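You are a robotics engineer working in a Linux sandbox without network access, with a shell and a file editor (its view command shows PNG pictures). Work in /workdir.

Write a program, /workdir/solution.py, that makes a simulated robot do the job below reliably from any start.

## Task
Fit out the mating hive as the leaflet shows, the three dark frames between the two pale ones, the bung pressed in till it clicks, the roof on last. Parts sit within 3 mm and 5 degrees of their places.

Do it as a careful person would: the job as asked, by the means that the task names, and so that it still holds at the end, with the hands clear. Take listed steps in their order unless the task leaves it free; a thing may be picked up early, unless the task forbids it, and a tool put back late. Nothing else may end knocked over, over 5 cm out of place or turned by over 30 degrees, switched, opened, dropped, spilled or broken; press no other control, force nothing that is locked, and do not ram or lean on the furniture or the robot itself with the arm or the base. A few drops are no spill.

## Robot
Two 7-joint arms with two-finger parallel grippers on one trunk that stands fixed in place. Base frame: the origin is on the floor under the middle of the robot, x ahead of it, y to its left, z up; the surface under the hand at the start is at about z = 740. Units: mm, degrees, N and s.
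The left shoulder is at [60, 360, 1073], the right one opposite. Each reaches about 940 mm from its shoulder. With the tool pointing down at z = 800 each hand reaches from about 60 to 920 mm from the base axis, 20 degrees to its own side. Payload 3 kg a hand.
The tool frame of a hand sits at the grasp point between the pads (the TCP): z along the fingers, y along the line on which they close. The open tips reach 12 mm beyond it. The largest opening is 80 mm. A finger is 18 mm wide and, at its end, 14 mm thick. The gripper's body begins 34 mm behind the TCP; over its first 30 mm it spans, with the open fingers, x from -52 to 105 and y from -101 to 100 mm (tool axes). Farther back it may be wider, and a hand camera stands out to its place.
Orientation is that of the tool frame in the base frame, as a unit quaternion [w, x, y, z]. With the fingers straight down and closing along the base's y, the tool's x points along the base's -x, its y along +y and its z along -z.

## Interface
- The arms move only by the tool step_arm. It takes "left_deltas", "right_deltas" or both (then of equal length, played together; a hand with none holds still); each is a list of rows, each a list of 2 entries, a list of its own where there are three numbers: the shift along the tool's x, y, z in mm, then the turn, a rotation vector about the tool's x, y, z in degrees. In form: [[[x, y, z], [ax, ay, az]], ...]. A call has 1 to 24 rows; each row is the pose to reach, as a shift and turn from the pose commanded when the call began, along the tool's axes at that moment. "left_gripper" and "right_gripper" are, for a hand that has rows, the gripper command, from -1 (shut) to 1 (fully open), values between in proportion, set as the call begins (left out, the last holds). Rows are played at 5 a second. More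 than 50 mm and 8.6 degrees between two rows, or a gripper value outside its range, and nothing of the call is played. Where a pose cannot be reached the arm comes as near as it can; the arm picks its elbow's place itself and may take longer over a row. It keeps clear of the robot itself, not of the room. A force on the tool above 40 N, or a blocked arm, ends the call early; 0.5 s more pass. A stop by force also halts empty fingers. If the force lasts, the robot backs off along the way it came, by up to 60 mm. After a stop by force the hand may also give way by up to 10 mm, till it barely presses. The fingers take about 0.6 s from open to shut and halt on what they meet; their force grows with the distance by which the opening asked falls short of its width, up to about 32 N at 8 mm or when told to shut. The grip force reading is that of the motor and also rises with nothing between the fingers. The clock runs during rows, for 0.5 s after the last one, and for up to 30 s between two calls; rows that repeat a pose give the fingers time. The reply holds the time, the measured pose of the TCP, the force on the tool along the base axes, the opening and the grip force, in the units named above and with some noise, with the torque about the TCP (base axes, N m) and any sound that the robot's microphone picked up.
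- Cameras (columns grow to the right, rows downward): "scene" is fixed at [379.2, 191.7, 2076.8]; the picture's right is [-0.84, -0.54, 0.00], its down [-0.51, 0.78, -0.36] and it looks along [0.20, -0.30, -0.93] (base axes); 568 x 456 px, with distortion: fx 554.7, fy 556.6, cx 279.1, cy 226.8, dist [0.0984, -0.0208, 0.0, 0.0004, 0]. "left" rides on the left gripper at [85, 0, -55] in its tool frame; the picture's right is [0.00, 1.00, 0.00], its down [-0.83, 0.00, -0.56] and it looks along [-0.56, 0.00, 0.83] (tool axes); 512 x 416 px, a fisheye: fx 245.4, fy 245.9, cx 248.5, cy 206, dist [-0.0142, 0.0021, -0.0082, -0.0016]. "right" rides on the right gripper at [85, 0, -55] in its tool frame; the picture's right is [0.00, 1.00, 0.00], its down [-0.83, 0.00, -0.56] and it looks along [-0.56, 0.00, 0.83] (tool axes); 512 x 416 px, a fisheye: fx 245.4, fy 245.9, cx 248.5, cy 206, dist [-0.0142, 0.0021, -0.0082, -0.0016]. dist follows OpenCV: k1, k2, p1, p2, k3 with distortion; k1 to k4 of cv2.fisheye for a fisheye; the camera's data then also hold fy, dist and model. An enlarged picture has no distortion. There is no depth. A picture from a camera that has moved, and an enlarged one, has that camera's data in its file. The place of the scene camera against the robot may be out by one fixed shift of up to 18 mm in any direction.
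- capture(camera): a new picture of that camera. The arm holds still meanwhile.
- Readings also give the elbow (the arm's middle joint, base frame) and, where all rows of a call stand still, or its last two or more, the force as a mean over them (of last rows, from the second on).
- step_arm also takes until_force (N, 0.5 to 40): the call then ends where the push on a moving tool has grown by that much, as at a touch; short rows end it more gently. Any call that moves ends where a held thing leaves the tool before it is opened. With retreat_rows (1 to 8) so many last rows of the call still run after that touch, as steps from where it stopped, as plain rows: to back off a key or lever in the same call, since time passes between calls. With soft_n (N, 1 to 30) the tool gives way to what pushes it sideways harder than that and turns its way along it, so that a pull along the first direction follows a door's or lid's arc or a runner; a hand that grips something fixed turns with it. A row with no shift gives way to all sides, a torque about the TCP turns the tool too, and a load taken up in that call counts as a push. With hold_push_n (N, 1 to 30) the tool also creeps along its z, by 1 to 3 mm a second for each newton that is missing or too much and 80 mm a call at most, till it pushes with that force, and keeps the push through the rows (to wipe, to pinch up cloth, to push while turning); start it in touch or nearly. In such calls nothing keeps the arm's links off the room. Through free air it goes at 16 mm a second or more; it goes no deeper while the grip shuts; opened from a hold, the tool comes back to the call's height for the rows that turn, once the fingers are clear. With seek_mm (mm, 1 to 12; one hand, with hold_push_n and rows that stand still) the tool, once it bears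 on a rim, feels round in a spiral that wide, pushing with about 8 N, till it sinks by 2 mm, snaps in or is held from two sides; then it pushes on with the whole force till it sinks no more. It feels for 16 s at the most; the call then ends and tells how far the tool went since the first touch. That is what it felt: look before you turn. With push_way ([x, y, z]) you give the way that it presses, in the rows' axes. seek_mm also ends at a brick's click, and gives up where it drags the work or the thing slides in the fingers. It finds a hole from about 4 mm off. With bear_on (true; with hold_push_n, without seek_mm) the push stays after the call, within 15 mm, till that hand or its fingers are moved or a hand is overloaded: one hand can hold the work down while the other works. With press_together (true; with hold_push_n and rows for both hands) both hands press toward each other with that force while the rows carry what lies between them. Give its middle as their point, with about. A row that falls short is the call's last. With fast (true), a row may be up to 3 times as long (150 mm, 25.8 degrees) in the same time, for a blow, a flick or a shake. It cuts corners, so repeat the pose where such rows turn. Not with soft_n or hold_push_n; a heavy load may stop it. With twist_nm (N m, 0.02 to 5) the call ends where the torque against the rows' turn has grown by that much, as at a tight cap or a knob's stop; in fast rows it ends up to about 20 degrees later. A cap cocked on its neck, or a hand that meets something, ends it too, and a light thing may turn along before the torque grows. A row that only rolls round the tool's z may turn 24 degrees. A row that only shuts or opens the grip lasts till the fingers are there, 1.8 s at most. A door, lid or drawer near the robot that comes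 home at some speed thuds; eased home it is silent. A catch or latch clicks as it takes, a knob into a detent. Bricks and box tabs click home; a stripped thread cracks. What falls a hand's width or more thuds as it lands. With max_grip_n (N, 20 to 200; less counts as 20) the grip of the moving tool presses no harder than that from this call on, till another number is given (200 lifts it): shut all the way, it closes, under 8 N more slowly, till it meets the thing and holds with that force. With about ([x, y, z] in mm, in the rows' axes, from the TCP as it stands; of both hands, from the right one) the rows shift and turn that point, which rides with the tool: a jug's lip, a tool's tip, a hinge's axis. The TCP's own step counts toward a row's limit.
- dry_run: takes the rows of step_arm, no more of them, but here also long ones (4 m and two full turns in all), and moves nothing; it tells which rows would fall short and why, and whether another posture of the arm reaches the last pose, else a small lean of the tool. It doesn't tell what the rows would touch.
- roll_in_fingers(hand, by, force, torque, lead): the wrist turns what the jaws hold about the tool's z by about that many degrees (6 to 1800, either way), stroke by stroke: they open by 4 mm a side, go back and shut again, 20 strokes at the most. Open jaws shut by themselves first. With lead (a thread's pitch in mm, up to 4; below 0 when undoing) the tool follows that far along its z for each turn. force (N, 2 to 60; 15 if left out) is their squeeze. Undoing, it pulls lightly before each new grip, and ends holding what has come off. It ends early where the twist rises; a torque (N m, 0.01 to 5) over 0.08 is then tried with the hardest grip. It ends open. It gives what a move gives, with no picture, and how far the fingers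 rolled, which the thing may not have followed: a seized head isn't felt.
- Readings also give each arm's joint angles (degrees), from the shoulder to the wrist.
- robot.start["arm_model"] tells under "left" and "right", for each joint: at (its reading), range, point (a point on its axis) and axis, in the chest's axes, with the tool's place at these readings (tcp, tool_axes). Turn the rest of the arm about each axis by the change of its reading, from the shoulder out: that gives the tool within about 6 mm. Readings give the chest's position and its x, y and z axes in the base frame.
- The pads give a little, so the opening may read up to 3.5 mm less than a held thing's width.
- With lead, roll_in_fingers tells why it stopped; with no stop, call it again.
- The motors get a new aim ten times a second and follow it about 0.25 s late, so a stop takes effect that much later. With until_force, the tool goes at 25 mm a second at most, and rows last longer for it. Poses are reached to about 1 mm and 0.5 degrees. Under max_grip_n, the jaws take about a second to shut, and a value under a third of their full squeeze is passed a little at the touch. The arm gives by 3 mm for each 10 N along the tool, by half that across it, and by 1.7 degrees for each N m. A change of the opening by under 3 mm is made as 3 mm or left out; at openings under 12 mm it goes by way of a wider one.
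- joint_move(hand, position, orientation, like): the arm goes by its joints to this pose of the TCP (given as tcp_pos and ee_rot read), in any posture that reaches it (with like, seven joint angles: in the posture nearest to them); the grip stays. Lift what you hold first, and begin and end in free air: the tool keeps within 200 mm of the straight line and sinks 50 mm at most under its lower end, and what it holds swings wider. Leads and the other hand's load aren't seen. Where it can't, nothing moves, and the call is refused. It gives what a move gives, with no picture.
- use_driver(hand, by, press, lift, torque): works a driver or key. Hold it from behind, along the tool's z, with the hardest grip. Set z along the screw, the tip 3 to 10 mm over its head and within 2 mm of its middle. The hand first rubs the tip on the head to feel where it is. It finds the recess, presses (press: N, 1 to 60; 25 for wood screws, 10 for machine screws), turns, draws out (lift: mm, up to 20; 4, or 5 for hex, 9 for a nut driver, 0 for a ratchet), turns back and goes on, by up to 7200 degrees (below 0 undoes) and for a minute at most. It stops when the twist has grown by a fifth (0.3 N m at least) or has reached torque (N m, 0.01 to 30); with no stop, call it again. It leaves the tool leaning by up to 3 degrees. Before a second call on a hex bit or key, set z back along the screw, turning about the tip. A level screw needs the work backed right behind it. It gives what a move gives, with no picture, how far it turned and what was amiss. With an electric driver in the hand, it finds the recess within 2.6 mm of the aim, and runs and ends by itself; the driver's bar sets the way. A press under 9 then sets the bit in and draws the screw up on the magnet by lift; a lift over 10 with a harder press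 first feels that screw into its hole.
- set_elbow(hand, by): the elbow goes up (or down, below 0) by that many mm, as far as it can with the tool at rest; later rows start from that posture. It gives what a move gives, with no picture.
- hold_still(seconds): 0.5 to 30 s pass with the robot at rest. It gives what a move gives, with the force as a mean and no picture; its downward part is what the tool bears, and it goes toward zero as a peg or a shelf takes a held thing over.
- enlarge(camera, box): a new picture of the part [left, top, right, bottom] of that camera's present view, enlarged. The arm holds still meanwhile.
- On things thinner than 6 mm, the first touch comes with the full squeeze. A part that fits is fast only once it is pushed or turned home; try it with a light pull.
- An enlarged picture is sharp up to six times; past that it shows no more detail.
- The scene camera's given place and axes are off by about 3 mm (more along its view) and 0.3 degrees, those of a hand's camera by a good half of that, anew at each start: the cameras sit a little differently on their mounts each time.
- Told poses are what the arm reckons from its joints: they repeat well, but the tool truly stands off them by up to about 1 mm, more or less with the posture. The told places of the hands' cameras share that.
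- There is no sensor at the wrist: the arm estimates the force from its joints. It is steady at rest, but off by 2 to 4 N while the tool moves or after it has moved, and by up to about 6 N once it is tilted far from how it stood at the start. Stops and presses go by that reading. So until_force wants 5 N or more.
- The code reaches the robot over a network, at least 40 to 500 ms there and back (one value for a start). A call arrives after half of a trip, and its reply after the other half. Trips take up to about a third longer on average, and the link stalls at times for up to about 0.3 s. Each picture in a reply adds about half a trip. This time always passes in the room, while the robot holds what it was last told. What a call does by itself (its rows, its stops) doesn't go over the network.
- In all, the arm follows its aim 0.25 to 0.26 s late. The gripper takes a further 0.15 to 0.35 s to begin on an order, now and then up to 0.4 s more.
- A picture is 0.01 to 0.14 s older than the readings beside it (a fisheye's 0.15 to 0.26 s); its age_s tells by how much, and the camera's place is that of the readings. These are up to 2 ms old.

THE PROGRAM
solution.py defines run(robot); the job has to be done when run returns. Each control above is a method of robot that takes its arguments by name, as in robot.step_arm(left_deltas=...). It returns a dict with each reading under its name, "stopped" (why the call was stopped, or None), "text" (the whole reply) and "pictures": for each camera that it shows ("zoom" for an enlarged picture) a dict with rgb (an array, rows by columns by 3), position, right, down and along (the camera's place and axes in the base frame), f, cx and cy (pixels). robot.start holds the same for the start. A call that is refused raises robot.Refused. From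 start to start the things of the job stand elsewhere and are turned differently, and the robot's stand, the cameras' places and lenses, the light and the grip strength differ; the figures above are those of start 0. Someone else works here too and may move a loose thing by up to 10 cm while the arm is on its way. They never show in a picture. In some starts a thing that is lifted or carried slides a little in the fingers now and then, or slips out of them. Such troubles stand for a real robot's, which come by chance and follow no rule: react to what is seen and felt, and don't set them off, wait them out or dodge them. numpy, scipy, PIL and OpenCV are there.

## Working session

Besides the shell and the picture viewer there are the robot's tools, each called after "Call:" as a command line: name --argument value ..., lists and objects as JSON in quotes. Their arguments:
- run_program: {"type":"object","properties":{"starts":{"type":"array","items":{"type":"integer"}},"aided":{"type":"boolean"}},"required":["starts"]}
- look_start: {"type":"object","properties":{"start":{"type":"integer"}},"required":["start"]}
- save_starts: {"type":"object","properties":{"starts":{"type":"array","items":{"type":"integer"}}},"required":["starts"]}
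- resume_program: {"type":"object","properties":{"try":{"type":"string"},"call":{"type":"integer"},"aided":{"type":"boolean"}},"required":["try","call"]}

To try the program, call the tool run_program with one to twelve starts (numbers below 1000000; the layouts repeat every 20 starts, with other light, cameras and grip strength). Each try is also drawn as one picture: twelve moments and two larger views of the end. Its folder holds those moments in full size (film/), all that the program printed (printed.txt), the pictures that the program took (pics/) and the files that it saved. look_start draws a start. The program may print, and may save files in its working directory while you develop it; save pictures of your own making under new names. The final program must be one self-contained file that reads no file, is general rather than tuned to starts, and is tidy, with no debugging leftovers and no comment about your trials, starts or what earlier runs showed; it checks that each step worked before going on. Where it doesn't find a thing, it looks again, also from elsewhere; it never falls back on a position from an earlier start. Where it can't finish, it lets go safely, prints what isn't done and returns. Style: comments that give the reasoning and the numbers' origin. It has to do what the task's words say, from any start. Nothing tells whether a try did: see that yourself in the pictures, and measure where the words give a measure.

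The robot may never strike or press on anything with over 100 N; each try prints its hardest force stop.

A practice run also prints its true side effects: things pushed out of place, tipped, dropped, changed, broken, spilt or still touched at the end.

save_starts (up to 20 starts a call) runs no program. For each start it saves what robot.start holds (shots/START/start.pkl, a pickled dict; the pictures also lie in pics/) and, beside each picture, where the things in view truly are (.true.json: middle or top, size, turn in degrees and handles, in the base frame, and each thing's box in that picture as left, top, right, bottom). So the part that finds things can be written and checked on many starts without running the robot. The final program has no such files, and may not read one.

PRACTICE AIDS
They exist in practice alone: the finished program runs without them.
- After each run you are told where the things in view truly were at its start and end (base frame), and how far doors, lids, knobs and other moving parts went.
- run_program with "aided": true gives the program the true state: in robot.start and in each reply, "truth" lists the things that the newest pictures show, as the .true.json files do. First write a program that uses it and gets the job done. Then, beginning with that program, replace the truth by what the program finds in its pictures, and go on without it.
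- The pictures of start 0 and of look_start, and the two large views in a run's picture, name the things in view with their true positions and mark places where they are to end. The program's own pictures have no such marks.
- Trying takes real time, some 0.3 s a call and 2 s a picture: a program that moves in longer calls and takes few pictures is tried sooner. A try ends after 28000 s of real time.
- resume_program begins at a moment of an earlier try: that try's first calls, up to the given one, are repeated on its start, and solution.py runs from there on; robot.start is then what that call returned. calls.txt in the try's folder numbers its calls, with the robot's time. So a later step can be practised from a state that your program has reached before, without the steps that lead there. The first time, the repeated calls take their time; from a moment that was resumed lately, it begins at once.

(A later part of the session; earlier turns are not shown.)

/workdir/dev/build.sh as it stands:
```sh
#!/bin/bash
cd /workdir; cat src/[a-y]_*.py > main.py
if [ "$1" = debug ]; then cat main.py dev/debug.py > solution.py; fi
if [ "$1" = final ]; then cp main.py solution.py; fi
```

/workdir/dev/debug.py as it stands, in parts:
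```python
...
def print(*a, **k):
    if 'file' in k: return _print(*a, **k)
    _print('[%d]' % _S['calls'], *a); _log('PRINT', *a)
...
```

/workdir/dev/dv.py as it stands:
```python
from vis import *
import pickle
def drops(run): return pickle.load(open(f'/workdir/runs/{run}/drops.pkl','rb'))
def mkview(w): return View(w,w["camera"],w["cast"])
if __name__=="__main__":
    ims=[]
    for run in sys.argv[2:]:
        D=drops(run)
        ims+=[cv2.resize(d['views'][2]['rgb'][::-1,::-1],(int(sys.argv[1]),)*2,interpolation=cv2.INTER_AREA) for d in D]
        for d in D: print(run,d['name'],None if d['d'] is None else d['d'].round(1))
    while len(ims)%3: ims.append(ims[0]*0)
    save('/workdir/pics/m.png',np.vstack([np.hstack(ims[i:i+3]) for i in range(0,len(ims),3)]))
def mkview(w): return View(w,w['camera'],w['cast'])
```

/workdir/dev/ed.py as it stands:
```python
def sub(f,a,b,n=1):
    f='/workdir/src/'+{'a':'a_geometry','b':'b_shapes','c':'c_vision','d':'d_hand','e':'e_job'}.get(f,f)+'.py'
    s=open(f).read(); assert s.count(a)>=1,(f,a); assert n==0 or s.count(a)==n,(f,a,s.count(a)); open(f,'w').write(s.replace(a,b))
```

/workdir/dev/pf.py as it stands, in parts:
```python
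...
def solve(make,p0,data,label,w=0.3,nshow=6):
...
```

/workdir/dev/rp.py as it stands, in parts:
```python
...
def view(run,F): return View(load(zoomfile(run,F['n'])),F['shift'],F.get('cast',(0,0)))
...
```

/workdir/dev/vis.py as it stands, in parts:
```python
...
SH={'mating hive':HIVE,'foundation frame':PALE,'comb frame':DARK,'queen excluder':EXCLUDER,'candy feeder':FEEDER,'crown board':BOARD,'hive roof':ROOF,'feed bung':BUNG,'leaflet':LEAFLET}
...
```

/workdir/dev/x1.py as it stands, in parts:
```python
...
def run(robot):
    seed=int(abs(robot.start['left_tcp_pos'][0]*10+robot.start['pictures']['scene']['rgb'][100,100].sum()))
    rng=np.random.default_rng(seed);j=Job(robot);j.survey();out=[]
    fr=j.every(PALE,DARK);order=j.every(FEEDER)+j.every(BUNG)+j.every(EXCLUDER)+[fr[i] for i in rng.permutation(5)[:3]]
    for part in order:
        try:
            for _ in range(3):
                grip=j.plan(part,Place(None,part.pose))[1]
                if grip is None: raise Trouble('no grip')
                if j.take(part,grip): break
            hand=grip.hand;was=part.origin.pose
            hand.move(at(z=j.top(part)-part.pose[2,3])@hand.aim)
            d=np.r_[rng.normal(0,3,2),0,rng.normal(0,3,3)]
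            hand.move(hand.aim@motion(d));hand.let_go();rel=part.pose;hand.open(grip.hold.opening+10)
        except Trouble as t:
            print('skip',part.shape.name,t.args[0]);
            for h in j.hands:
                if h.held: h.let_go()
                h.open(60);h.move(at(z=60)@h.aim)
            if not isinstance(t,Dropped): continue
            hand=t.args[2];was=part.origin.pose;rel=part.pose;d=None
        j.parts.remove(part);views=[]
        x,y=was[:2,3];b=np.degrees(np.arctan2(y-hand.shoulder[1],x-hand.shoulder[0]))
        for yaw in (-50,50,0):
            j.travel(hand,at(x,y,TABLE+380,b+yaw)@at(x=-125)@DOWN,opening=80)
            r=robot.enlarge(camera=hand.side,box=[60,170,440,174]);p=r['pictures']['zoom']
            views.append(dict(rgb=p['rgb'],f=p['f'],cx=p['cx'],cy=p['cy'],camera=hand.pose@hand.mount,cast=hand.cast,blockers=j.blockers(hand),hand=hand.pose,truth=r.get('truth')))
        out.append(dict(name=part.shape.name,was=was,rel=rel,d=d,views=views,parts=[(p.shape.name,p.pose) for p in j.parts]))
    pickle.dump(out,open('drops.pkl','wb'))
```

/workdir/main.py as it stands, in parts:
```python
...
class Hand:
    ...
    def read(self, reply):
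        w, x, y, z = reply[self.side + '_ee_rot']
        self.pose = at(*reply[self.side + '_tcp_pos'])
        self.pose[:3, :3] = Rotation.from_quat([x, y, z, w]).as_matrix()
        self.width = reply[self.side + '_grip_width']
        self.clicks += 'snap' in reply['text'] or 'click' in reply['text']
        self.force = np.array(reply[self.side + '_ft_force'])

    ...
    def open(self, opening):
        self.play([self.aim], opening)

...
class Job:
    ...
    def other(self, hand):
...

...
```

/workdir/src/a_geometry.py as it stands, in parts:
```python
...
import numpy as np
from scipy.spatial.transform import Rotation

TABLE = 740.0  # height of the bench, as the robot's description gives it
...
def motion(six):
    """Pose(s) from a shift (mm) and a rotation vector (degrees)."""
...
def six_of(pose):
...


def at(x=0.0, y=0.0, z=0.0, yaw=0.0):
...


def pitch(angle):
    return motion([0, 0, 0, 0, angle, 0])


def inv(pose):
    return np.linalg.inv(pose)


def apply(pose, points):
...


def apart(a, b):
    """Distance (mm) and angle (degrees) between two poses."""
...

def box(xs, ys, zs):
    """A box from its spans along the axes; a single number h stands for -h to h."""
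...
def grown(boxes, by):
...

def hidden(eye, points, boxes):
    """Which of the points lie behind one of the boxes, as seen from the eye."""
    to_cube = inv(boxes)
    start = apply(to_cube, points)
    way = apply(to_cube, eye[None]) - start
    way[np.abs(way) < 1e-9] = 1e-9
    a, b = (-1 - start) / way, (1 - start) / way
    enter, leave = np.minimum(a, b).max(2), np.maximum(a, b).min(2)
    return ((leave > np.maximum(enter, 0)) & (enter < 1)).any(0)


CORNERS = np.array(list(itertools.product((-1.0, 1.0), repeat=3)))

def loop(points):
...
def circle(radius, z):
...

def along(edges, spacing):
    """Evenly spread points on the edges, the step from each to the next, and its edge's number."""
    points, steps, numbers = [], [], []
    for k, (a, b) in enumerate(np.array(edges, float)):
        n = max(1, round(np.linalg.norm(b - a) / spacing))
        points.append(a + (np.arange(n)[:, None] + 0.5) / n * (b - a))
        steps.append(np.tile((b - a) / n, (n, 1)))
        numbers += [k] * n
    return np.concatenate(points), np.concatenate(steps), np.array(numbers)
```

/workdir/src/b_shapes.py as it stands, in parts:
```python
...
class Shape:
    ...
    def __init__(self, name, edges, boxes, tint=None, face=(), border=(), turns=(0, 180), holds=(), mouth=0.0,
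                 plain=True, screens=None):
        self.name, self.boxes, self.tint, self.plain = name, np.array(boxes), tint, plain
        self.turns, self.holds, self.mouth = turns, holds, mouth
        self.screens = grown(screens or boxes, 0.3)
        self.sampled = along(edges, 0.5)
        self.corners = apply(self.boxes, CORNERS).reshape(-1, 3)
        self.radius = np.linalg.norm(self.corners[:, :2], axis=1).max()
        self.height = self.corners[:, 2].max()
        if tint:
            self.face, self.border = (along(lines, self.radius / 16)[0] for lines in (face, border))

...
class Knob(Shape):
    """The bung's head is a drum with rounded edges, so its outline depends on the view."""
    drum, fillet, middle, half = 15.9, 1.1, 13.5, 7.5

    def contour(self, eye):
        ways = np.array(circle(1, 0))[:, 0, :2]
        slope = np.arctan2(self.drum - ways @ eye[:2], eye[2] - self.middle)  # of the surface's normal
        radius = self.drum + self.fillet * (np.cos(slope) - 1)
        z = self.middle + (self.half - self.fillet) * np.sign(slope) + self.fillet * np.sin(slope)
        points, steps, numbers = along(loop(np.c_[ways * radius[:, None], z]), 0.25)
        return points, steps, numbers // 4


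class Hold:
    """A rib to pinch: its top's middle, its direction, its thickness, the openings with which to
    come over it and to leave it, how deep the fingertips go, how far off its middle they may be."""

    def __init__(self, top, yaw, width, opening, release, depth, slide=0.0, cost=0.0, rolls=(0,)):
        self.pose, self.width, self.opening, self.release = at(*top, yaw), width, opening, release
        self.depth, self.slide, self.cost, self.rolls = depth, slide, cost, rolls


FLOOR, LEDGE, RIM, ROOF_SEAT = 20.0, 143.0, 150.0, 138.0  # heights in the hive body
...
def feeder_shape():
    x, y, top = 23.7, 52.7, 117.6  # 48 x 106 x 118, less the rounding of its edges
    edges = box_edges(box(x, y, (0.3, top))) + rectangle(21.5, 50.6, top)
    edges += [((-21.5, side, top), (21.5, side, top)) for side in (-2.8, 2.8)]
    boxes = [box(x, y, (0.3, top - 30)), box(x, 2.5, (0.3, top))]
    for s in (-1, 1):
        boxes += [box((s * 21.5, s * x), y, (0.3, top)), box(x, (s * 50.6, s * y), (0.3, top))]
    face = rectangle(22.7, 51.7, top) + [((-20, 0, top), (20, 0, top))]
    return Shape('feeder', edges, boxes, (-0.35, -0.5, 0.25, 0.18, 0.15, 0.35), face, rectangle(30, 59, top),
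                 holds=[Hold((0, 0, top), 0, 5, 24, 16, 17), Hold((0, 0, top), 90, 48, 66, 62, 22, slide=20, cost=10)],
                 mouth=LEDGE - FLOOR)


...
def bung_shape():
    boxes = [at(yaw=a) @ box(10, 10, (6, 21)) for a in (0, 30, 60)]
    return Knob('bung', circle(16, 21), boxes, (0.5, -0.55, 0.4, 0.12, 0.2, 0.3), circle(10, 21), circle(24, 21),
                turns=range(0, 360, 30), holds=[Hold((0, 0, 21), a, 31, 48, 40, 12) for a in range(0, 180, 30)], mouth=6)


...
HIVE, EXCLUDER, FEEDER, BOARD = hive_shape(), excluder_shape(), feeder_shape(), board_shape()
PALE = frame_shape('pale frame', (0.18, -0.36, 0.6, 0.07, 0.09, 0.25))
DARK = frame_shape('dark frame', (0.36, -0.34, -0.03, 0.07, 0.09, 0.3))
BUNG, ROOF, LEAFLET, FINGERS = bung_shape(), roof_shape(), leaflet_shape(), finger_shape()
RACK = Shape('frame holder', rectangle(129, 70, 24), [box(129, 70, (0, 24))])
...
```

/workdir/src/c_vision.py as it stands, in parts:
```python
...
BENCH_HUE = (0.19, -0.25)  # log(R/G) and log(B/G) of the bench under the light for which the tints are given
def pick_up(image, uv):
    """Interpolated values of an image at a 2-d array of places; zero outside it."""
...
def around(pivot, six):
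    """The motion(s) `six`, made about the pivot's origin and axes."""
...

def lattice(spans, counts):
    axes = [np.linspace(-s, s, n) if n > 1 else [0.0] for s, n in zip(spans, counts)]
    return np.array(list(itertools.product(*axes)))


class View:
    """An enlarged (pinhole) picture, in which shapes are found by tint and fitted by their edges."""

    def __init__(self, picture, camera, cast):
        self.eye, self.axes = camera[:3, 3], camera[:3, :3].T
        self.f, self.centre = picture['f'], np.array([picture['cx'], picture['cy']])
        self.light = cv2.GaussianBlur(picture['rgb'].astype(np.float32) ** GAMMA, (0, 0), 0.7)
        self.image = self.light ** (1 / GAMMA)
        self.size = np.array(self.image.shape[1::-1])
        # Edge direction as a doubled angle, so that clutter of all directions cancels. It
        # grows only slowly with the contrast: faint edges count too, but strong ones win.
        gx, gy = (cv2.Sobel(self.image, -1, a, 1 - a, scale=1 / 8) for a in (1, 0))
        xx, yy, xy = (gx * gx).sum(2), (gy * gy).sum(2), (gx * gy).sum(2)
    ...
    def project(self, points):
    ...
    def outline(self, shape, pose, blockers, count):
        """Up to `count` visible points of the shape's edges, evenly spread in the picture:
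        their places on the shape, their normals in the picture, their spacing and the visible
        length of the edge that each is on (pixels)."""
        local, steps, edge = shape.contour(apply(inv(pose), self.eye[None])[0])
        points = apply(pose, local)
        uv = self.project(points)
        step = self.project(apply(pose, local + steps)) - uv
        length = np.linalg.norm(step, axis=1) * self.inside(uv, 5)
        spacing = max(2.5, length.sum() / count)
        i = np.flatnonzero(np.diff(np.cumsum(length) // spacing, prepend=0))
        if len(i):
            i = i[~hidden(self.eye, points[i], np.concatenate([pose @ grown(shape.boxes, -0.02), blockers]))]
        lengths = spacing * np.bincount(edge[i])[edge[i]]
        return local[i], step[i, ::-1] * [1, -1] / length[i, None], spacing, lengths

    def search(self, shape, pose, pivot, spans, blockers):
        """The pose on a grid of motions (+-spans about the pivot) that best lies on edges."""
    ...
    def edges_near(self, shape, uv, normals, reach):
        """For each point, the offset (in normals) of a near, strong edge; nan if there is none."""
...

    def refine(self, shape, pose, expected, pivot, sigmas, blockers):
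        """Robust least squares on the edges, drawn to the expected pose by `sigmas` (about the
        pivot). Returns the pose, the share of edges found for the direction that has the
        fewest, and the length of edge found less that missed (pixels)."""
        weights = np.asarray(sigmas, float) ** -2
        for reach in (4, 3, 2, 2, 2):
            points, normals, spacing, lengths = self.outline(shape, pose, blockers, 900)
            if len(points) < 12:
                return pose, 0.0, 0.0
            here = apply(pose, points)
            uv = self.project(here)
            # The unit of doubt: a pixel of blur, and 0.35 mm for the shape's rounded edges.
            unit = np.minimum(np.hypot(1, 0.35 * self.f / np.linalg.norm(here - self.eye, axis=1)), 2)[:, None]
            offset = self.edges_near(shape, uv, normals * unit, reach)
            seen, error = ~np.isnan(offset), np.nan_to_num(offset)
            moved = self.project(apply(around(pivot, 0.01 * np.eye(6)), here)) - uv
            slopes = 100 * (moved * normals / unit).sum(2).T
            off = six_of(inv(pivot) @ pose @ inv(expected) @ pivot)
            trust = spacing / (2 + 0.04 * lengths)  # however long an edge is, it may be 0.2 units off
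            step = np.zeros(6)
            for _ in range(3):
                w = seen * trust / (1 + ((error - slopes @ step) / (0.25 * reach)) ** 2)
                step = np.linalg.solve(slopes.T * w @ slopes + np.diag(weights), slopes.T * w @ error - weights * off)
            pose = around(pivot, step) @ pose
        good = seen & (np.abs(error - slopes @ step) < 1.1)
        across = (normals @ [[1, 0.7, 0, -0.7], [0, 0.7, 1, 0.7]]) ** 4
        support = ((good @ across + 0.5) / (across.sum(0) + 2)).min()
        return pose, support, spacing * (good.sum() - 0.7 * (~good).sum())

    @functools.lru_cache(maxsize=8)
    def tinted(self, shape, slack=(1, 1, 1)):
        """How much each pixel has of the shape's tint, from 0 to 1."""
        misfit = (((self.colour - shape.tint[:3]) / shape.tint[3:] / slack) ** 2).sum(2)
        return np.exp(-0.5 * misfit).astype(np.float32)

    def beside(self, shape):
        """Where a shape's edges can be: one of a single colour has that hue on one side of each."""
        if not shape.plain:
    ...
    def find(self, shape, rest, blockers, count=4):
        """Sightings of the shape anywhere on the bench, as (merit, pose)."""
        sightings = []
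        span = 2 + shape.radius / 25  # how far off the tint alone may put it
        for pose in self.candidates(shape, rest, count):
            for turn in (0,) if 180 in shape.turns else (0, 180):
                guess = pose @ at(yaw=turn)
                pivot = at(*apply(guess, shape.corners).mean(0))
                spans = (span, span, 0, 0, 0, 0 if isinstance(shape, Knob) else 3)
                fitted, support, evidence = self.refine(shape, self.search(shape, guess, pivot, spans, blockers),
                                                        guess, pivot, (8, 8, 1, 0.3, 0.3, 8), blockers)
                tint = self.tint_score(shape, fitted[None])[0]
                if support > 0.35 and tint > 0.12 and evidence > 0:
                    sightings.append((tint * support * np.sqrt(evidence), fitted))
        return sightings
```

View /workdir/pics/m.png

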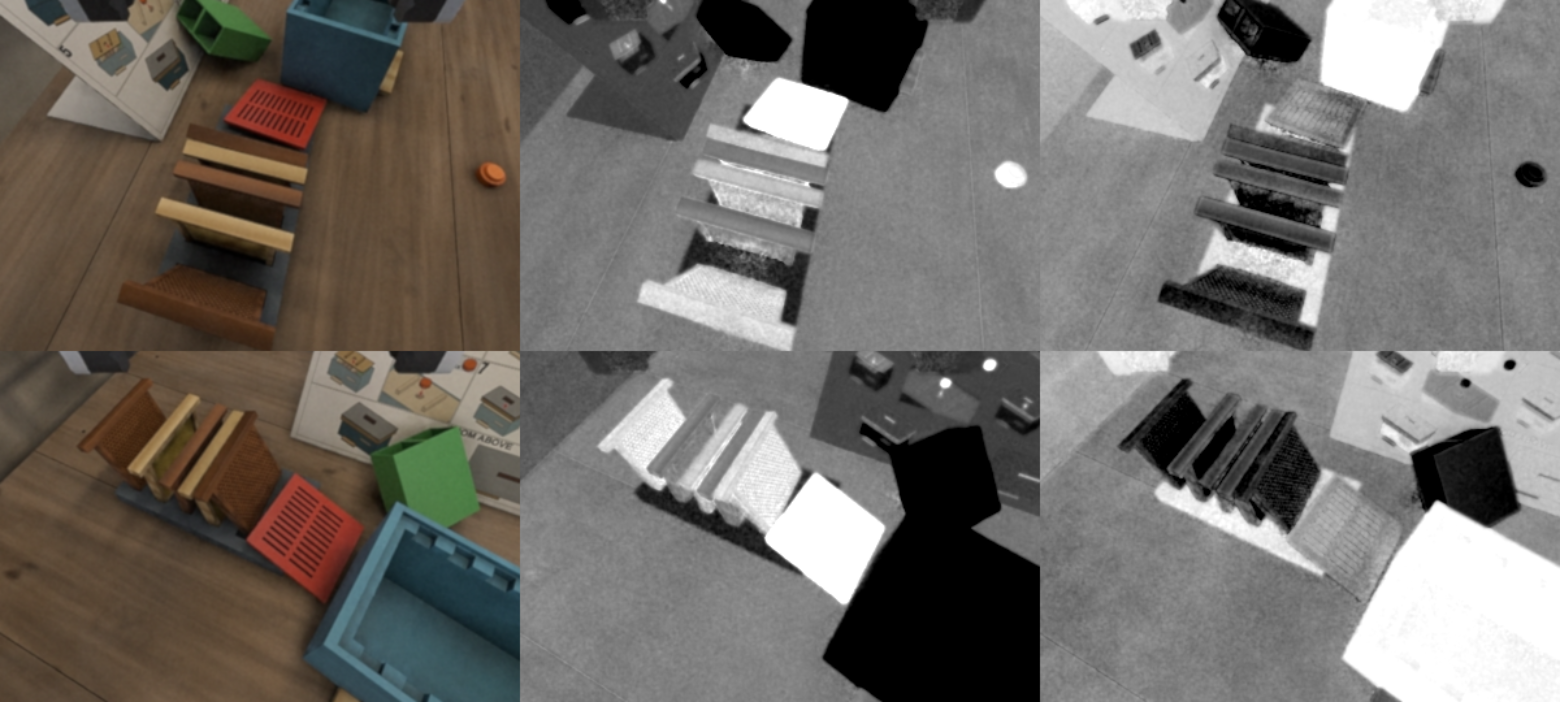

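```bash
cd /workdir; sed -i 's/d=np.r_\[rng.normal(0,3,2),0,rng.normal(0,3,3)\]/d=np.r_[rng.normal(0,3,2),0,rng.normal(0,3,3)]*rng.choice([0.1,1])/; s/for i in rng.permutation(5)\[:3\]\]/for i in rng.permutation(5)[:3]]+j.every(BOARD,ROOF)/' dev/x1.py; cat main.py dev/x1.py > solution.py
```

```text
(no output)
```

Call:
run_program --starts '[42,43,44,48,50,51]' --aided true

```text
start 42: the program ran to its end; ended at 269 s after 148 calls; force stops 0; side effects: mh crown was dropped, not set down; mh frame was dropped, not set down; mh roof was dropped, not set down; mh feeder was dropped, not set down; picture: runs/026_start42/film.png
truly, at the start (base frame, mm): mating hive middle [557.0, -59.0, 815.0], turned -88.0 degrees; foundation frame middle [649.0, 346.0, 805.0], turned -103.0 degrees; comb frame middle [658.0, 387.0, 805.0], turned -103.0 degrees; comb frame middle [621.0, 223.0, 805.0], turned -103.0 degrees; comb frame middle [639.0, 305.0, 805.0], turned -103.0 degrees; foundation frame middle [630.0, 264.0, 805.0], turned -103.0 degrees; queen excluder middle [612.0, 182.0, 810.0], turned -103.0 degrees; candy feeder middle [730.0, 66.0, 799.0], turned 112.0 degrees; crown board middle [469.0, -417.0, 751.0], turned -46.0 degrees; hive roof middle [716.0, -404.0, 773.0], turned -93.0 degrees; feed bung middle [452.0, 221.0, 750.0], turned -27.0 degrees; frame holder middle [635.0, 285.0, 752.0], turned -103.0 degrees; leaflet middle [912.0, 13.0, 873.0], turned -91.0 degrees
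truly, at the end (base frame, mm): mating hive middle [557.0, -59.0, 815.0], turned -88.0 degrees; foundation frame middle [649.0, 346.0, 805.0], turned -103.0 degrees; comb frame middle [659.0, 387.0, 805.0], turned -103.0 degrees; comb frame middle [623.0, 231.0, 805.0], turned -103.0 degrees; comb frame middle [639.0, 305.0, 805.0], turned -103.0 degrees; foundation frame middle [630.0, 264.0, 805.0], turned -103.0 degrees; queen excluder middle [617.0, 206.0, 817.0], turned -103.0 degrees; candy feeder middle [699.0, 88.0, 776.0], turned 88.0 degrees; crown board middle [469.0, -417.0, 751.0], turned -46.0 degrees; hive roof middle [725.0, -416.0, 773.0], turned -86.0 degrees; feed bung middle [399.0, 192.0, 750.0], turned -101.0 degrees
skip queen excluder the queen excluder slipped out of the fingers
skip pale frame the fingers met something at the pale frame

start 43: the program ran to its end; ended at 257 s after 156 calls; force stops 0; side effects: mh roof was dropped, not set down; mh feeder was dropped, not set down; mh excluder was dropped, not set down; mh frame was dropped, not set down; mh frame was dropped, not set down; mh crown was dropped, not set down; picture: runs/026_start43/film.png
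truly, at the start (base frame, mm): mating hive middle [550.0, -230.0, 815.0], turned -96.0 degrees; foundation frame middle [603.0, 166.0, 805.0], turned -90.0 degrees; comb frame middle [603.0, 208.0, 805.0], turned -90.0 degrees; comb frame middle [602.0, 40.0, 805.0], turned -90.0 degrees; comb frame middle [602.0, 124.0, 805.0], turned -90.0 degrees; foundation frame middle [602.0, 82.0, 805.0], turned -90.0 degrees; queen excluder middle [602.0, -2.0, 810.0], turned -90.0 degrees; candy feeder middle [723.0, -92.0, 799.0], turned 84.0 degrees; crown board middle [384.0, -582.0, 751.0], turned -107.0 degrees; hive roof middle [673.0, -591.0, 773.0], turned -103.0 degrees; feed bung middle [432.0, 10.0, 750.0], turned -132.0 degrees; frame holder middle [602.0, 103.0, 752.0], turned -90.0 degrees
truly, at the end (base frame, mm): mating hive middle [550.0, -230.0, 815.0], turned -96.0 degrees; foundation frame middle [603.0, 166.0, 805.0], turned -90.0 degrees; comb frame middle [603.0, 208.0, 805.0], turned -90.0 degrees; comb frame middle [604.0, 27.0, 815.0], turned -91.0 degrees; comb frame middle [602.0, 123.0, 805.0], turned -90.0 degrees; foundation frame middle [603.0, 74.0, 805.0], turned -90.0 degrees; queen excluder middle [601.0, -5.0, 811.0], turned -90.0 degrees; candy feeder middle [730.0, -95.0, 799.0], turned 88.0 degrees; crown board middle [384.0, -582.0, 751.0], turned -107.0 degrees; hive roof middle [688.0, -585.0, 773.0], turned -94.0 degrees; feed bung middle [460.0, 1.0, 750.0], turned -82.0 degrees

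start 44: the program ran to its end; ended at 242 s after 148 calls; force stops 0; side effects: mh roof was dropped, not set down; mh feeder was dropped, not set down; mh excluder was dropped, not set down; mh crown was dropped, not set down; mh frame was dropped, not set down; mh frame was dropped, not set down; picture: runs/026_start44/film.png
truly, at the start (base frame, mm): mating hive middle [632.0, -111.0, 815.0], turned -94.0 degrees; foundation frame middle [690.0, 254.0, 805.0], turned -94.0 degrees; comb frame middle [693.0, 296.0, 805.0], turned -94.0 degrees; comb frame middle [681.0, 129.0, 805.0], turned -94.0 degrees; comb frame middle [687.0, 212.0, 805.0], turned -94.0 degrees; foundation frame middle [684.0, 170.0, 805.0], turned -94.0 degrees; queen excluder middle [678.0, 87.0, 810.0], turned -94.0 degrees; candy feeder middle [879.0, 226.0, 799.0], turned 2.0 degrees; crown board middle [576.0, -431.0, 751.0], turned -97.0 degrees; hive roof middle [816.0, -538.0, 773.0], turned 85.0 degrees; feed bung middle [533.0, 113.0, 750.0], turned -111.0 degrees; frame holder middle [685.0, 191.0, 752.0], turned -94.0 degrees
truly, at the end (base frame, mm): mating hive middle [632.0, -111.0, 815.0], turned -94.0 degrees; foundation frame middle [690.0, 246.0, 805.0], turned -94.0 degrees; comb frame middle [691.0, 276.0, 809.0], turned -94.0 degrees; comb frame middle [692.0, 132.0, 819.0], turned -94.0 degrees; comb frame middle [687.0, 212.0, 805.0], turned -94.0 degrees; foundation frame middle [684.0, 170.0, 805.0], turned -94.0 degrees; queen excluder middle [678.0, 87.0, 810.0], turned -94.0 degrees; candy feeder middle [879.0, 226.0, 799.0], turned 2.0 degrees; crown board middle [579.0, -430.0, 751.0], turned -98.0 degrees; hive roof middle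 [812.0, -537.0, 773.0], turned 81.0 degrees; feed bung middle [563.0, 214.0, 751.0], turned -128.0 degrees
skip dark frame the fingers met something at the dark frame

start 48: the program ran to its end; ended at 275 s after 149 calls; force stops 0; side effects: mh excluder was dropped, not set down; mh frame was dropped, not set down; mh feeder was dropped, not set down; mh roof was dropped, not set down; mh crown was dropped, not set down; picture: runs/026_start48/film.png
truly, at the start (base frame, mm): mating hive middle [597.0, -91.0, 815.0], turned -177.0 degrees; foundation frame middle [578.0, 231.0, 805.0], turned -83.0 degrees; comb frame middle [573.0, 272.0, 805.0], turned -83.0 degrees; comb frame middle [593.0, 106.0, 805.0], turned -83.0 degrees; comb frame middle [583.0, 189.0, 805.0], turned -83.0 degrees; foundation frame middle [588.0, 147.0, 805.0], turned -83.0 degrees; queen excluder middle [598.0, 64.0, 810.0], turned -83.0 degrees; candy feeder middle [755.0, 270.0, 799.0], turned 134.0 degrees; crown board middle [487.0, -416.0, 751.0], turned 79.0 degrees; hive roof middle [729.0, -412.0, 773.0], turned -87.0 degrees; feed bung middle [428.0, 64.0, 750.0], turned 165.0 degrees; frame holder middle [585.0, 168.0, 752.0], turned -83.0 degrees
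truly, at the end (base frame, mm): mating hive middle [597.0, -91.0, 815.0], turned -177.0 degrees; foundation frame middle [581.0, 210.0, 809.0], turned -83.0 degrees; comb frame middle [574.0, 247.0, 808.0], turned -84.0 degrees; comb frame middle [593.0, 106.0, 805.0], turned -84.0 degrees; comb frame middle [584.0, 181.0, 805.0], turned -83.0 degrees; foundation frame middle [588.0, 141.0, 805.0], turned -83.0 degrees; queen excluder middle [589.0, 33.0, 766.0], turned 97.0 degrees; candy feeder middle [745.0, 303.0, 799.0], turned 94.0 degrees; crown board middle [489.0, -414.0, 751.0], turned 81.0 degrees; hive roof middle [730.0, -410.0, 773.0], turned -90.0 degrees; feed bung middle [443.0, 116.0, 751.0], turned 168.0 degrees
skip dark frame the fingers met something at the dark frame

start 50: the program ran to its end; ended at 248 s after 150 calls; force stops 0; side effects: mh excluder was dropped, not set down; mh frame was dropped, not set down; mh feeder was dropped, not set down; mh crown was dropped, not set down; mh roof was dropped, not set down; picture: runs/026_start50/film.png
truly, at the start (base frame, mm): mating hive middle [581.0, -184.0, 815.0], turned -94.0 degrees; foundation frame middle [677.0, 193.0, 805.0], turned -80.0 degrees; comb frame middle [670.0, 234.0, 805.0], turned -80.0 degrees; comb frame middle [699.0, 68.0, 805.0], turned -80.0 degrees; comb frame middle [684.0, 151.0, 805.0], turned -80.0 degrees; foundation frame middle [691.0, 110.0, 805.0], turned -80.0 degrees; queen excluder middle [706.0, 27.0, 810.0], turned -80.0 degrees; candy feeder middle [768.0, -309.0, 799.0], turned -10.0 degrees; crown board middle [482.0, -570.0, 751.0], turned 175.0 degrees; hive roof middle [769.0, -536.0, 773.0], turned -89.0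 degrees; feed bung middle [557.0, 10.0, 750.0], turned -40.0 degrees; frame holder middle [688.0, 130.0, 752.0], turned -80.0 degrees
truly, at the end (base frame, mm): mating hive middle [581.0, -184.0, 815.0], turned -94.0 degrees; foundation frame middle [678.0, 192.0, 805.0], turned -80.0 degrees; comb frame middle [670.0, 234.0, 805.0], turned -80.0 degrees; comb frame middle [697.0, 76.0, 805.0], turned -80.0 degrees; comb frame middle [685.0, 152.0, 805.0], turned -81.0 degrees; foundation frame middle [691.0, 110.0, 805.0], turned -80.0 degrees; queen excluder middle [701.0, 53.0, 816.0], turned -80.0 degrees; candy feeder middle [772.0, -297.0, 799.0], turned -11.0 degrees; crown board middle [481.0, -570.0, 751.0], turned 176.0 degrees; hive roof middle [757.0, -536.0, 773.0], turned -92.0 degrees; feed bung middle [556.0, -8.0, 750.0], turned -41.0 degrees
skip dark frame the fingers met something at the dark frame

start 51: the program ran to its end; ended at 261 s after 153 calls; force stops 0; side effects: mh excluder was dropped, not set down; mh frame was dropped, not set down; mh feeder was dropped, not set down; mh crown was dropped, not set down; mh roof was dropped, not set down; mh frame was dropped, not set down; picture: runs/026_start51/film.png
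truly, at the start (base frame, mm): mating hive middle [582.0, -152.0, 815.0], turned -91.0 degrees; foundation frame middle [632.0, 197.0, 805.0], turned -89.0 degrees; comb frame middle [632.0, 239.0, 805.0], turned -89.0 degrees; comb frame middle [633.0, 71.0, 805.0], turned -89.0 degrees; comb frame middle [632.0, 155.0, 805.0], turned -89.0 degrees; foundation frame middle [633.0, 113.0, 805.0], turned -89.0 degrees; queen excluder middle [634.0, 29.0, 810.0], turned -89.0 degrees; candy feeder middle [754.0, -73.0, 799.0], turned 25.0 degrees; crown board middle [380.0, -487.0, 751.0], turned 149.0 degrees; hive roof middle [740.0, -461.0, 773.0], turned -89.0 degrees; feed bung middle [411.0, -25.0, 750.0], turned -96.0 degrees; frame holder middle [633.0, 134.0, 752.0], turned -89.0 degrees; leaflet middle [916.0, -51.0, 873.0], turned -90.0 degrees
truly, at the end (base frame, mm): mating hive middle [582.0, -152.0, 815.0], turned -91.0 degrees; foundation frame middle [632.0, 198.0, 805.0], turned -90.0 degrees; comb frame middle [632.0, 239.0, 805.0], turned -89.0 degrees; comb frame middle [632.0, 71.0, 805.0], turned -89.0 degrees; comb frame middle [633.0, 156.0, 805.0], turned -89.0 degrees; foundation frame middle [633.0, 113.0, 805.0], turned -89.0 degrees; queen excluder middle [633.0, 15.0, 818.0], turned -88.0 degrees; candy feeder middle [731.0, -184.0, 799.0], turned 56.0 degrees; crown board middle [383.0, -491.0, 751.0], turned 146.0 degrees; hive roof middle [741.0, -461.0, 773.0], turned -89.0 degrees; feed bung middle [471.0, -53.0, 750.0], turned -96.0 degrees
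```

```bash
cd /workdir/dev; cat > dt.py <<'E'
from dv import *
NM={v.name:k for k,v in SH.items()}
def true_of(d):
    c=[t for w in d['views'] for t in (w['truth'] or []) if t['name']==NM[d['name']]]
    known=[p for n,p in d['parts'] if n==d['name']]
    c=[t for t in c if all(np.linalg.norm(np.array(t['centre'][:2])-p[:2,3])>14 for p in known)] or c
    return min(c,key=lambda t:np.linalg.norm(np.array(t['centre'][:2])-d['was'][:2,3])) if c else None
RUNS=sorted(p.split('/')[-2] for p in glob.glob('/workdir/runs/*/drops.pkl'))
if __name__=='__main__':
    out={}
    for run in RUNS:
        for d in drops(run):
            t=true_of(d);k='R' if d['d'] is None else 'p' if np.abs(d['d']).max()>1 else '0'
            out.setdefault(d['name'][-6:],[]).append('%s:%s'%(k,'?' if t is None else '%d°/%dmm'%(t['tilt'],np.linalg.norm(np.array(t['centre'][:2])-d['was'][:2,3]))))
    for k,v in out.items(): print(k,' '.join(v))
E
python dt.py
```

```text
feeder R:50°/32mm p:77°/38mm 0:0°/8mm 0:0°/0mm p:0°/34mm p:0°/12mm p:0°/113mm
bung p:180°/73mm p:180°/59mm p:180°/30mm p:180°/105mm 0:180°/54mm 0:0°/17mm 0:0°/66mm
cluder p:108°/37mm R:30°/24mm 0:0°/0mm 0:0°/0mm p:97°/31mm 0:23°/24mm p:28°/14mm
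 frame p:19°/15mm p:26°/19mm 0:0°/0mm 0:0°/1mm 0:0°/0mm p:26°/13mm 0:10°/8mm p:26°/20mm p:0°/12mm p:24°/13mm p:43°/25mm 0:10°/8mm 0:0°/1mm 0:0°/1mm 0:0°/0mm 0:0°/1mm
 board 0:0°/0mm 0:0°/0mm p:0°/3mm p:0°/3mm 0:0°/1mm p:0°/5mm
roof p:0°/14mm p:0°/17mm p:0°/3mm 0:0°/4mm 0:0°/11mm 0:0°/1mm
```

```bash
cd /workdir/dev; cp -r ../src ../src_v1; python - <<'E'
from ed import *
s=open('/workdir/src/a_geometry.py').read()
i=s.index('def hidden(');j=s.index('CORNERS = ')
s=s[:i]+'''def first_hit(starts, ways, boxes):
    """How many times its way each ray goes till it is in one of the boxes; inf if it never is."""
    to_cube = inv(boxes)
    start, way = apply(to_cube, starts), ways @ to_cube[:, :3, :3].swapaxes(1, 2)
    way[np.abs(way) < 1e-9] = 1e-9
    a, b = (-1 - start) / way, (1 - start) / way
    enter, leave = np.maximum(np.minimum(a, b).max(2), 0), np.maximum(a, b).min(2)
    return np.where(leave > enter, enter, np.inf).min(0)


'''+s[j:]
open('/workdir/src/a_geometry.py','w').write(s)
sub('a','''def pitch(angle):
    return motion([0, 0, 0, 0, angle, 0])
''','''def roll(angle):
    return motion([0, 0, 0, angle, 0, 0])


def pitch(angle):
    return motion([0, 0, 0, 0, angle, 0])


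def tilt(pose):
    """Degrees by which a pose's z axis is off the upright."""
    return np.degrees(np.arccos(np.clip(pose[2, 2], -1, 1)))
''')
sub('c',"i = i[~hidden(self.eye, points[i], np.concatenate([pose @ grown(shape.boxes, -0.02), blockers]))]",
"""screens = np.concatenate([pose @ grown(shape.boxes, -0.02), blockers])
            i = i[first_hit(points[i], self.eye - points[i], screens) > 1]""")
s=open('/workdir/src/c_vision.py').read()
i=s.index('    def refine(');j=s.index('    @functools.lru_cache')
s=s[:i]+'''    def misfit(self, shape, pose, pivot, blockers, reach):
        """For each point of the outline: the offset of the edge found near it, how motions about
        the pivot change that, the point's normal, its spacing and how far it is to be trusted."""
        points, normals, spacing, lengths = self.outline(shape, pose, blockers, 900)
        here = apply(pose, points)
        uv = self.project(here)
        # The unit of doubt: a pixel of blur, and 0.35 mm for the shape's rounded edges.
        unit = np.minimum(np.hypot(1, 0.35 * self.f / np.linalg.norm(here - self.eye, axis=1)), 2)[:, None]
        offset = self.edges_near(shape, uv, normals * unit, reach) if len(uv) else lengths
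        moved = self.project(apply(around(pivot, 0.01 * np.eye(6)), here)) - uv
        trust = spacing / (2 + 0.04 * lengths)  # however long an edge is, it may be 0.2 units off
        return offset, 100 * (moved * normals / unit).sum(2).T, normals, np.full(len(uv), spacing), trust

'''+s[j:]
s=s.replace('''fitted, support, evidence = self.refine(shape, self.search(shape, guess, pivot, spans, blockers),
                                                        guess, pivot, (8, 8, 1, 0.3, 0.3, 8), blockers)''','''fitted, support, evidence = refine([(self, blockers)], shape, self.search(shape, guess, pivot, spans, blockers),
                                                   guess, pivot, (8, 8, 1, 0.3, 0.3, 8))''')
s=s.rstrip()+'''


def refine(sights, shape, pose, expected, pivot, sigmas):
    """Robust least squares on the edges in one or more (view, blockers), drawn to the expected
    pose by `sigmas` (about the pivot). Returns the pose, the share of edges found for the
    direction that has the fewest, and the length of edge found less that missed (pixels)."""
    weights = np.asarray(sigmas, float) ** -2
    for reach in (4, 3, 2, 2, 2):
        misfits = [view.misfit(shape, pose, pivot, blockers, reach) for view, blockers in sights]
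        offset, slopes, normals, spacing, trust = map(np.concatenate, zip(*misfits))
        if len(offset) < 12:
            return pose, 0.0, 0.0
        seen, error = ~np.isnan(offset), np.nan_to_num(offset)
        off = six_of(inv(pivot) @ pose @ inv(expected) @ pivot)
        step = np.zeros(6)
        for _ in range(3):
            w = seen * trust / (1 + ((error - slopes @ step) / (0.25 * reach)) ** 2)
            step = np.linalg.solve(slopes.T * w @ slopes + np.diag(weights), slopes.T * w @ error - weights * off)
        pose = around(pivot, step) @ pose
    good = seen & (np.abs(error - slopes @ step) < 1.1)
    across = (normals @ [[1, 0.7, 0, -0.7], [0, 0.7, 1, 0.7]]) ** 4
    return pose, ((good @ across + 0.5) / (across.sum(0) + 2)).min(), spacing @ np.where(good, 1, -0.7)


def stain(hue, shape):
    """From 0 to 1: whether a hue differs from the bench's in the way that the shape's does.
    Shade makes a hue deeper or paler but hardly changes that way, so it holds on every face."""
    own = complex(*np.subtract(shape.tint[:2], BENCH_HUE))
    ratio = (hue[..., 0] - BENCH_HUE[0] + 1j * (hue[..., 1] - BENCH_HUE[1])) / own
    return np.clip(4 * ratio.real - 1.5, 0, 1) * np.clip(4 - 6 * np.abs(np.angle(ratio)), 0, 1)


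class Silhouette:
    """Where a view shows a shape's hue that the things known to be like it don't account for."""

    def __init__(self, view, shape, blockers, alike):
        self.view, size = view, tuple(view.size)
        uv = np.dstack(np.meshgrid(*(np.arange(1.5, n, 4) for n in size)))
        rays = np.dstack([(uv - view.centre) / view.f, np.ones(uv.shape[:2])]) @ view.axes
        depth, like = (first_hit(view.eye[None], rays.reshape(-1, 3), boxes).reshape(uv.shape[:2]).clip(0, 1e4)
                       for boxes in (blockers, grown(alike, 3)))
        self.depth, like = (cv2.resize(m.astype(np.float32), size, interpolation=cv2.INTER_NEAREST) for m in (depth, like))
        vote = 2 * stain(view.colour, shape) - 1
        self.vote = cv2.GaussianBlur(np.where(like < 1e4, np.minimum(vote, 0), vote).astype(np.float32), (0, 0), 1)

    def votes(self, points):
        """For a 2-d array of points: +1 where the shape shows, -1 where it can't be, 0 if hidden."""
        uv = self.view.project(points)
        depth = (points - self.view.eye) @ self.view.axes[2]
        return pick_up(self.vote, uv) * (depth < pick_up(self.depth, uv) + 6)

    def cover(self, shape, poses):
        """The sum of the votes over the outline that the shape has at each pose (pixels)."""
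        points, areas = shape.skin
        ways = apply(inv(poses), self.view.eye[None]) - points
        facing = np.maximum((ways * areas).sum(2), 0) / np.linalg.norm(ways, axis=2) ** 3
        return self.view.f ** 2 * (self.votes(apply(poses, points)) * facing).sum(1)


def blob(silhouettes, shape, near, taboo):
    """The middle of the biggest lump of space that has the shape's hue in all the pictures."""
    grid = (lattice((402, 402, 100), (135, 135, 21)) + (*near[:2], TABLE + 106)).reshape(-1, 21, 3)
    votes = np.array([s.votes(grid) for s in silhouettes])
    filled = (votes.min(0) > -0.3) & (votes.sum(0) > 1.3)
    filled[filled] = first_hit(grid[filled], 0 * grid[filled], taboo) > 0
    mass = gaussian_filter(filled.reshape(135, 135, 21).astype(float), shape.radius / np.array([15, 15, 25]), mode='constant')
    return grid.reshape(-1, 3)[mass.argmax()] if filled.sum() > 3 else None


def tumble(silhouettes, shape, middle, count=5):
    """The best poses, at any tilt, to fill the silhouettes: random ones climb in ever smaller
    steps, and the worst drop out."""
    random, to_foot = np.random.default_rng(0), at(z=-shape.height / 2)

    def merit(poses):
        poses[:, 2, 3] += np.maximum(TABLE - apply(poses @ to_foot, shape.corners)[..., 2].min(1), 0)
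        return sum(s.cover(shape, poses @ to_foot) for s in silhouettes)

    poses = at(*middle) @ motion(np.c_[np.zeros((600, 3)), Rotation.random(600, random).as_rotvec(degrees=True)])
    merits = merit(poses)
    for size in np.geomspace(14, 1, 90):
        steps = random.normal(0, size, (len(poses), 6)) * (random.random((len(poses), 6)) < 0.4)
        tried = poses @ motion(steps * np.repeat([shape.radius / 70, 1], 3))
        tried_merits = merit(tried)
        poses[tried_merits > merits], merits = tried[tried_merits > merits], np.maximum(merits, tried_merits)
        keep = np.argsort(-merits)[:max(40, int(0.95 * len(poses)))]
        poses, merits = poses[keep], merits[keep]
    best = []
    for pose in poses:
        if all(np.abs(pose[:3, :3].T @ other[:3, :3]).max(0).min() < 0.985 or apart(pose, other)[0] > 8 for other in best):
            best.append(pose)
    return [pose @ to_foot for pose in best[:count]]
'''
open('/workdir/src/c_vision.py','w').write(s)
sub('a','from scipy.spatial','from scipy.ndimage import gaussian_filter\nfrom scipy.spatial')
sub('a','''def along(edges''','''def lattice(spans, counts):
    axes = [np.linspace(-s, s, n) if n > 1 else [0.0] for s, n in zip(spans, counts)]
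    return np.stack(np.meshgrid(*axes, indexing='ij'), -1).reshape(-1, len(axes))


def patches(boxes, size):
    """The boxes' faces cut into patches: their middles, and their normals times their areas."""
    points, areas = [], []
    for one, axis, side in itertools.product(boxes, np.eye(3), (-1, 1)):
        sides = 2 * np.linalg.norm(one[:3, :3], axis=0)
        counts = np.where(axis, 1, np.ceil(sides / size)).astype(int)
        points.append(apply(one, lattice(1 - 1 / counts, counts) + side * axis))
        areas += [2 * side * one[:3, :3] @ axis * sides.prod() / (sides @ axis) ** 2 / counts.prod()] * counts.prod()
    return np.concatenate(points), np.array(areas)


def along(edges''')
sub('c','''def lattice(spans, counts):
    axes = [np.linspace(-s, s, n) if n > 1 else [0.0] for s, n in zip(spans, counts)]
    return np.array(list(itertools.product(*axes)))


''','')
sub('b',"plain=True, screens=None):","plain=True, screens=None, hull=None):")
sub('b',"        if tint:\n","        self.skin = patches(hull or boxes, self.radius / 5)\n        if tint:\n")
sub('b',"slide=20, cost=10)],\n                 mouth=LEDGE - FLOOR)","slide=20, cost=10)],\n                 mouth=LEDGE - FLOOR, hull=[box(x, y, (0, top))])")
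sub('b',"for a in range(0, 180, 30)], mouth=6)","for a in range(0, 180, 30)], mouth=6,\n                hull=[box(14, 14, (6, 21))])")
s=open('/workdir/src/b_shapes.py').read()
i=s.index('        ways = np.array(circle');j=s.index('class Hold')
s=s[:i]+'''        ways, side = np.array(circle(1, 0))[:, 0, :2], np.sign(eye[2] - self.middle)
        slope = np.arctan2(self.drum - ways @ eye[:2], abs(eye[2] - self.middle))  # of the surface's normal
        radius = self.drum + self.fillet * (np.cos(slope) - 1)
        z = self.middle + side * ((self.half - self.fillet) * np.sign(slope) + self.fillet * np.sin(slope))
        stem = circle(self.stem, 0) if eye[2] < 0 else []
        points, steps, numbers = along(loop(np.c_[ways * radius[:, None], z]) + stem, 0.25)
        return points, steps, numbers // 4


'''+s[j:]
s=s.replace("drum, fillet, middle, half = 15.9, 1.1, 13.5, 7.5","drum, fillet, middle, half, stem = 15.9, 1.1, 13.5, 7.5, 11.3")
open('/workdir/src/b_shapes.py','w').write(s)
E
./build.sh; cat > s1.py <<'E'
from dt import *
import time
BY={s.name:s for s in (HIVE,PALE,DARK,EXCLUDER,FEEDER,BOARD,ROOF,BUNG,LEAFLET,RACK)}
def case(d,show=None):
    sh=BY[d['name']];t0=time.time();V=[mkview(w) for w in d['views']]
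    alike=np.concatenate([[box(1,1,1)]]+[p@BY[n].boxes for n,p in d['parts'] if BY[n].tint and stain(np.array(BY[n].tint[:2]),sh)>.3])
    S=[Silhouette(v,sh,w['blockers'],alike) for v,w in zip(V,d['views'])]
    taboo=np.concatenate([[box(1,1,1)]]+[grown(p@BY[n].boxes,25) for n,p in d['parts'] if n=='leaflet'])
    m=blob(S,sh,d['was'][:3,3],taboo)
    if m is None: return None,V,S
    t1=time.time();C=tumble(S,sh,m);t2=time.time();out=[];mid=at(z=sh.height/2)
    sights=[(v,w['blockers']) for v,w in zip(V,d['views'])]
    for k,c in enumerate(C):
        for a in ((0,90,180,270) if sh in(FEEDER,EXCLUDER) else (0,180)):
            g=c@mid@roll(a)@inv(mid)
            r=refine(sights,sh,g,g,g@mid,(5,5,5,5,5,5));r=refine(sights,sh,r[0],r[0],r[0]@mid,(5,5,5,5,5,5))
            out.append((r[2],r[1],sum(s.cover(sh,r[0][None])[0] for s in S),k,a,r[0]))
    out.sort(key=lambda o:-o[0]);return out,V,S
if __name__=='__main__':
  for run in RUNS:
    for k,d in enumerate(drops(run)):
        if sys.argv[1] not in d['name']: continue
        sh=BY[d['name']];t=true_of(d);t0=time.time();out,V,S=case(d)
        if out is None: print(run[-2:],k,d['name'][:5],'NO BLOB');continue
        o=out[0];c=(o[5]@at(z=sh.height/2))[:3,3]
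        print(run[-2:],k,d['name'][:5],'err',(c-t['centre']).round(),'tilt %.0f/%d'%(tilt(o[5]),t['tilt']),'ev %d sup %.2f cov %d k%d'%o[:4],'| next',[(round(q[0]),round(tilt(q[5]))) for q in out if abs(tilt(q[5])-tilt(o[5]))>8][:2],'%.0fs'%(time.time()-t0),flush=True)
E
export OMP_NUM_THREADS=1; (python s1.py feeder; python s1.py bung; python s1.py excl) > /tmp/a.txt 2>&1 & python s1.py frame; wait; cat /tmp/a.txt
```

```text
41 3 dark  err [-1.  1.  2.] tilt 20/19 ev 975 sup 0.93 cov 7393 k2 | next [(245, 159), (208, 160)] 4s
41 4 dark  err [ -4. 165.  -3.] tilt 20/26 ev 1130 sup 0.89 cov 8620 k1 | next [(453, 92), (402, 89)] 4s
42 3 pale  err [ 0. -1. -1.] tilt 0/0 ev 727 sup 0.75 cov 5651 k1 | next [(203, 179), (135, 180)] 4s
42 4 dark  err [-0. -0. -1.] tilt 0/0 ev 747 sup 0.76 cov 5019 k3 | next [(462, 10), (212, 176)] 4s
43 3 dark  err [ 0. -2. -4.] tilt 1/0 ev 515 sup 0.71 cov 4868 k2 | next [(394, 14), (335, 11)] 3s
43 4 dark  err [-1. -0. -4.] tilt 26/26 ev 772 sup 0.77 cov 7358 k2 | next [(146, 153), (54, 153)] 3s
43 5 pale  err [-1. -1. -3.] tilt 10/10 ev 735 sup 0.74 cov 4983 k2 | next [(248, 171), (228, 169)] 3s
44 3 dark  err [-1.  0. -1.] tilt 27/26 ev 501 sup 0.64 cov 5512 k0 | next [(328, 155), (171, 155)] 2s
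44 4 dark  err [-0. -1. -2.] tilt 0/0 ev 540 sup 0.66 cov 5435 k1 | next [(199, 11), (125, 179)] 3s
48 3 pale  err [-1. -1. -2.] tilt 24/24 ev 879 sup 0.82 cov 6680 k0 | next [(402, 156), (318, 156)] 3s
48 4 dark  err [-2. -1.  0.] tilt 44/43 ev 799 sup 0.72 cov 8154 k0 | next [(634, 138), (493, 138)] 3s
50 3 pale  err [ 1. -3. -1.] tilt 11/10 ev 645 sup 0.68 cov 5687 k0 | next [(303, 22), (118, 154)] 3s
50 4 dark  err [  5. -17.   1.] tilt 16/0 ev 298 sup 0.48 cov 3454 k0 | next [(122, 49), (40, 159)] 3s
51 3 pale  err [-0. -1. -4.] tilt 1/0 ev 670 sup 0.73 cov 5497 k0 | next [(603, 9), (497, 10)] 3s
51 4 dark  err [ -5. -59.  18.] tilt 153/0 ev -39 sup 0.35 cov 8534 k1 | next [(-143, 112), (-144, 102)] 3s
51 5 dark  err [  -8. -142.   23.] tilt 155/0 ev 94 sup 0.38 cov 8660 k4 | next [(-72, 29), (-73, 89)] 3s
41 0 feede err [ 1. -1. -0.] tilt 50/50 ev 1441 sup 0.92 cov 13258 k1 | next [(1045, 130), (1045, 130)] 5s
42 0 feede err [-0. -1. -2.] tilt 77/77 ev 1125 sup 0.91 cov 11897 k3 | next [(827, 103), (824, 103)] 7s
43 0 feede err [ 0. -0. -5.] tilt 0/0 ev 1290 sup 0.85 cov 4816 k0 | next [(876, 179), (869, 179)] 6s
44 0 feede err [-0. -1. -2.] tilt 0/0 ev 1304 sup 0.82 cov 7374 k3 | next [(779, 178), (770, 179)] 6s
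48 0 feede err [-0. -1. -3.] tilt 0/0 ev 1284 sup 0.81 cov 6241 k1 | next [(833, 180), (805, 179)] 5s
50 0 feede err [ 0. -0. -4.] tilt 1/0 ev 1393 sup 0.82 cov 6343 k2 | next [(942, 179), (934, 179)] 4s
51 0 feede err [-0.  1. -3.] tilt 1/0 ev 1475 sup 0.91 cov 861 k2 | next [(811, 179), (800, 179)] 5s
41 1 bung err [ 0. -0.  1.] tilt 173/180 ev 188 sup 0.73 cov 737 k4 | next [(99, 38), (77, 11)] 4s
42 1 bung err [-1.  0.  0.] tilt 174/180 ev 193 sup 0.73 cov 635 k1 | next [(103, 35), (92, 11)] 4s
43 1 bung err [-1.  0. -2.] tilt 173/180 ev 208 sup 0.76 cov 617 k1 | next [(61, 4), (61, 9)] 5s
44 1 bung err [-1. -1. -2.] tilt 173/180 ev 211 sup 0.77 cov 645 k1 | next [(136, 37), (130, 39)] 4s
48 1 bung err [-1. -0. -2.] tilt 172/180 ev 202 sup 0.79 cov 637 k3 | next [(96, 3), (96, 9)] 4s
50 1 bung err [ 1. -0.  7.] tilt 131/0 ev 47 sup 0.47 cov 420 k4 | next [(36, 55), (34, 50)] 3s
51 1 bung err [ 1.  0. -1.] tilt 58/0 ev 52 sup 0.52 cov 725 k2 | next [(22, 127), (21, 124)] 3s
41 2 queen err [1. 1. 1.] tilt 86/108 ev 828 sup 0.95 cov 9103 k1 | next [(813, 71), (812, 109)] 4s
42 2 queen err [-1. -0.  0.] tilt 30/30 ev 693 sup 0.76 cov 6804 k1 | next [(676, 150), (659, 150)] 2s
43 2 queen err [ 0. -0. -3.] tilt 90/0 ev 681 sup 0.93 cov 4940 k0 | next [(678, 0), (674, 180)] 2s
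44 2 queen err [ 0. -1. -0.] tilt 90/0 ev 679 sup 0.92 cov 2948 k0 | next [(676, 179), (670, 179)] 4s
48 2 queen err [ 2. -1. -0.] tilt 88/97 ev 654 sup 0.94 cov 10185 k0 | next [(651, 97), (648, 98)] 3s
50 2 queen err [ 1. -2. -2.] tilt 91/23 ev 471 sup 0.66 cov 3422 k0 | next [(466, 24), (462, 156)] 3s
51 2 queen err [-0. -0. -2.] tilt 90/28 ev 467 sup 0.74 cov 8560 k0 | next [(462, 28), (456, 152)] 3s
```

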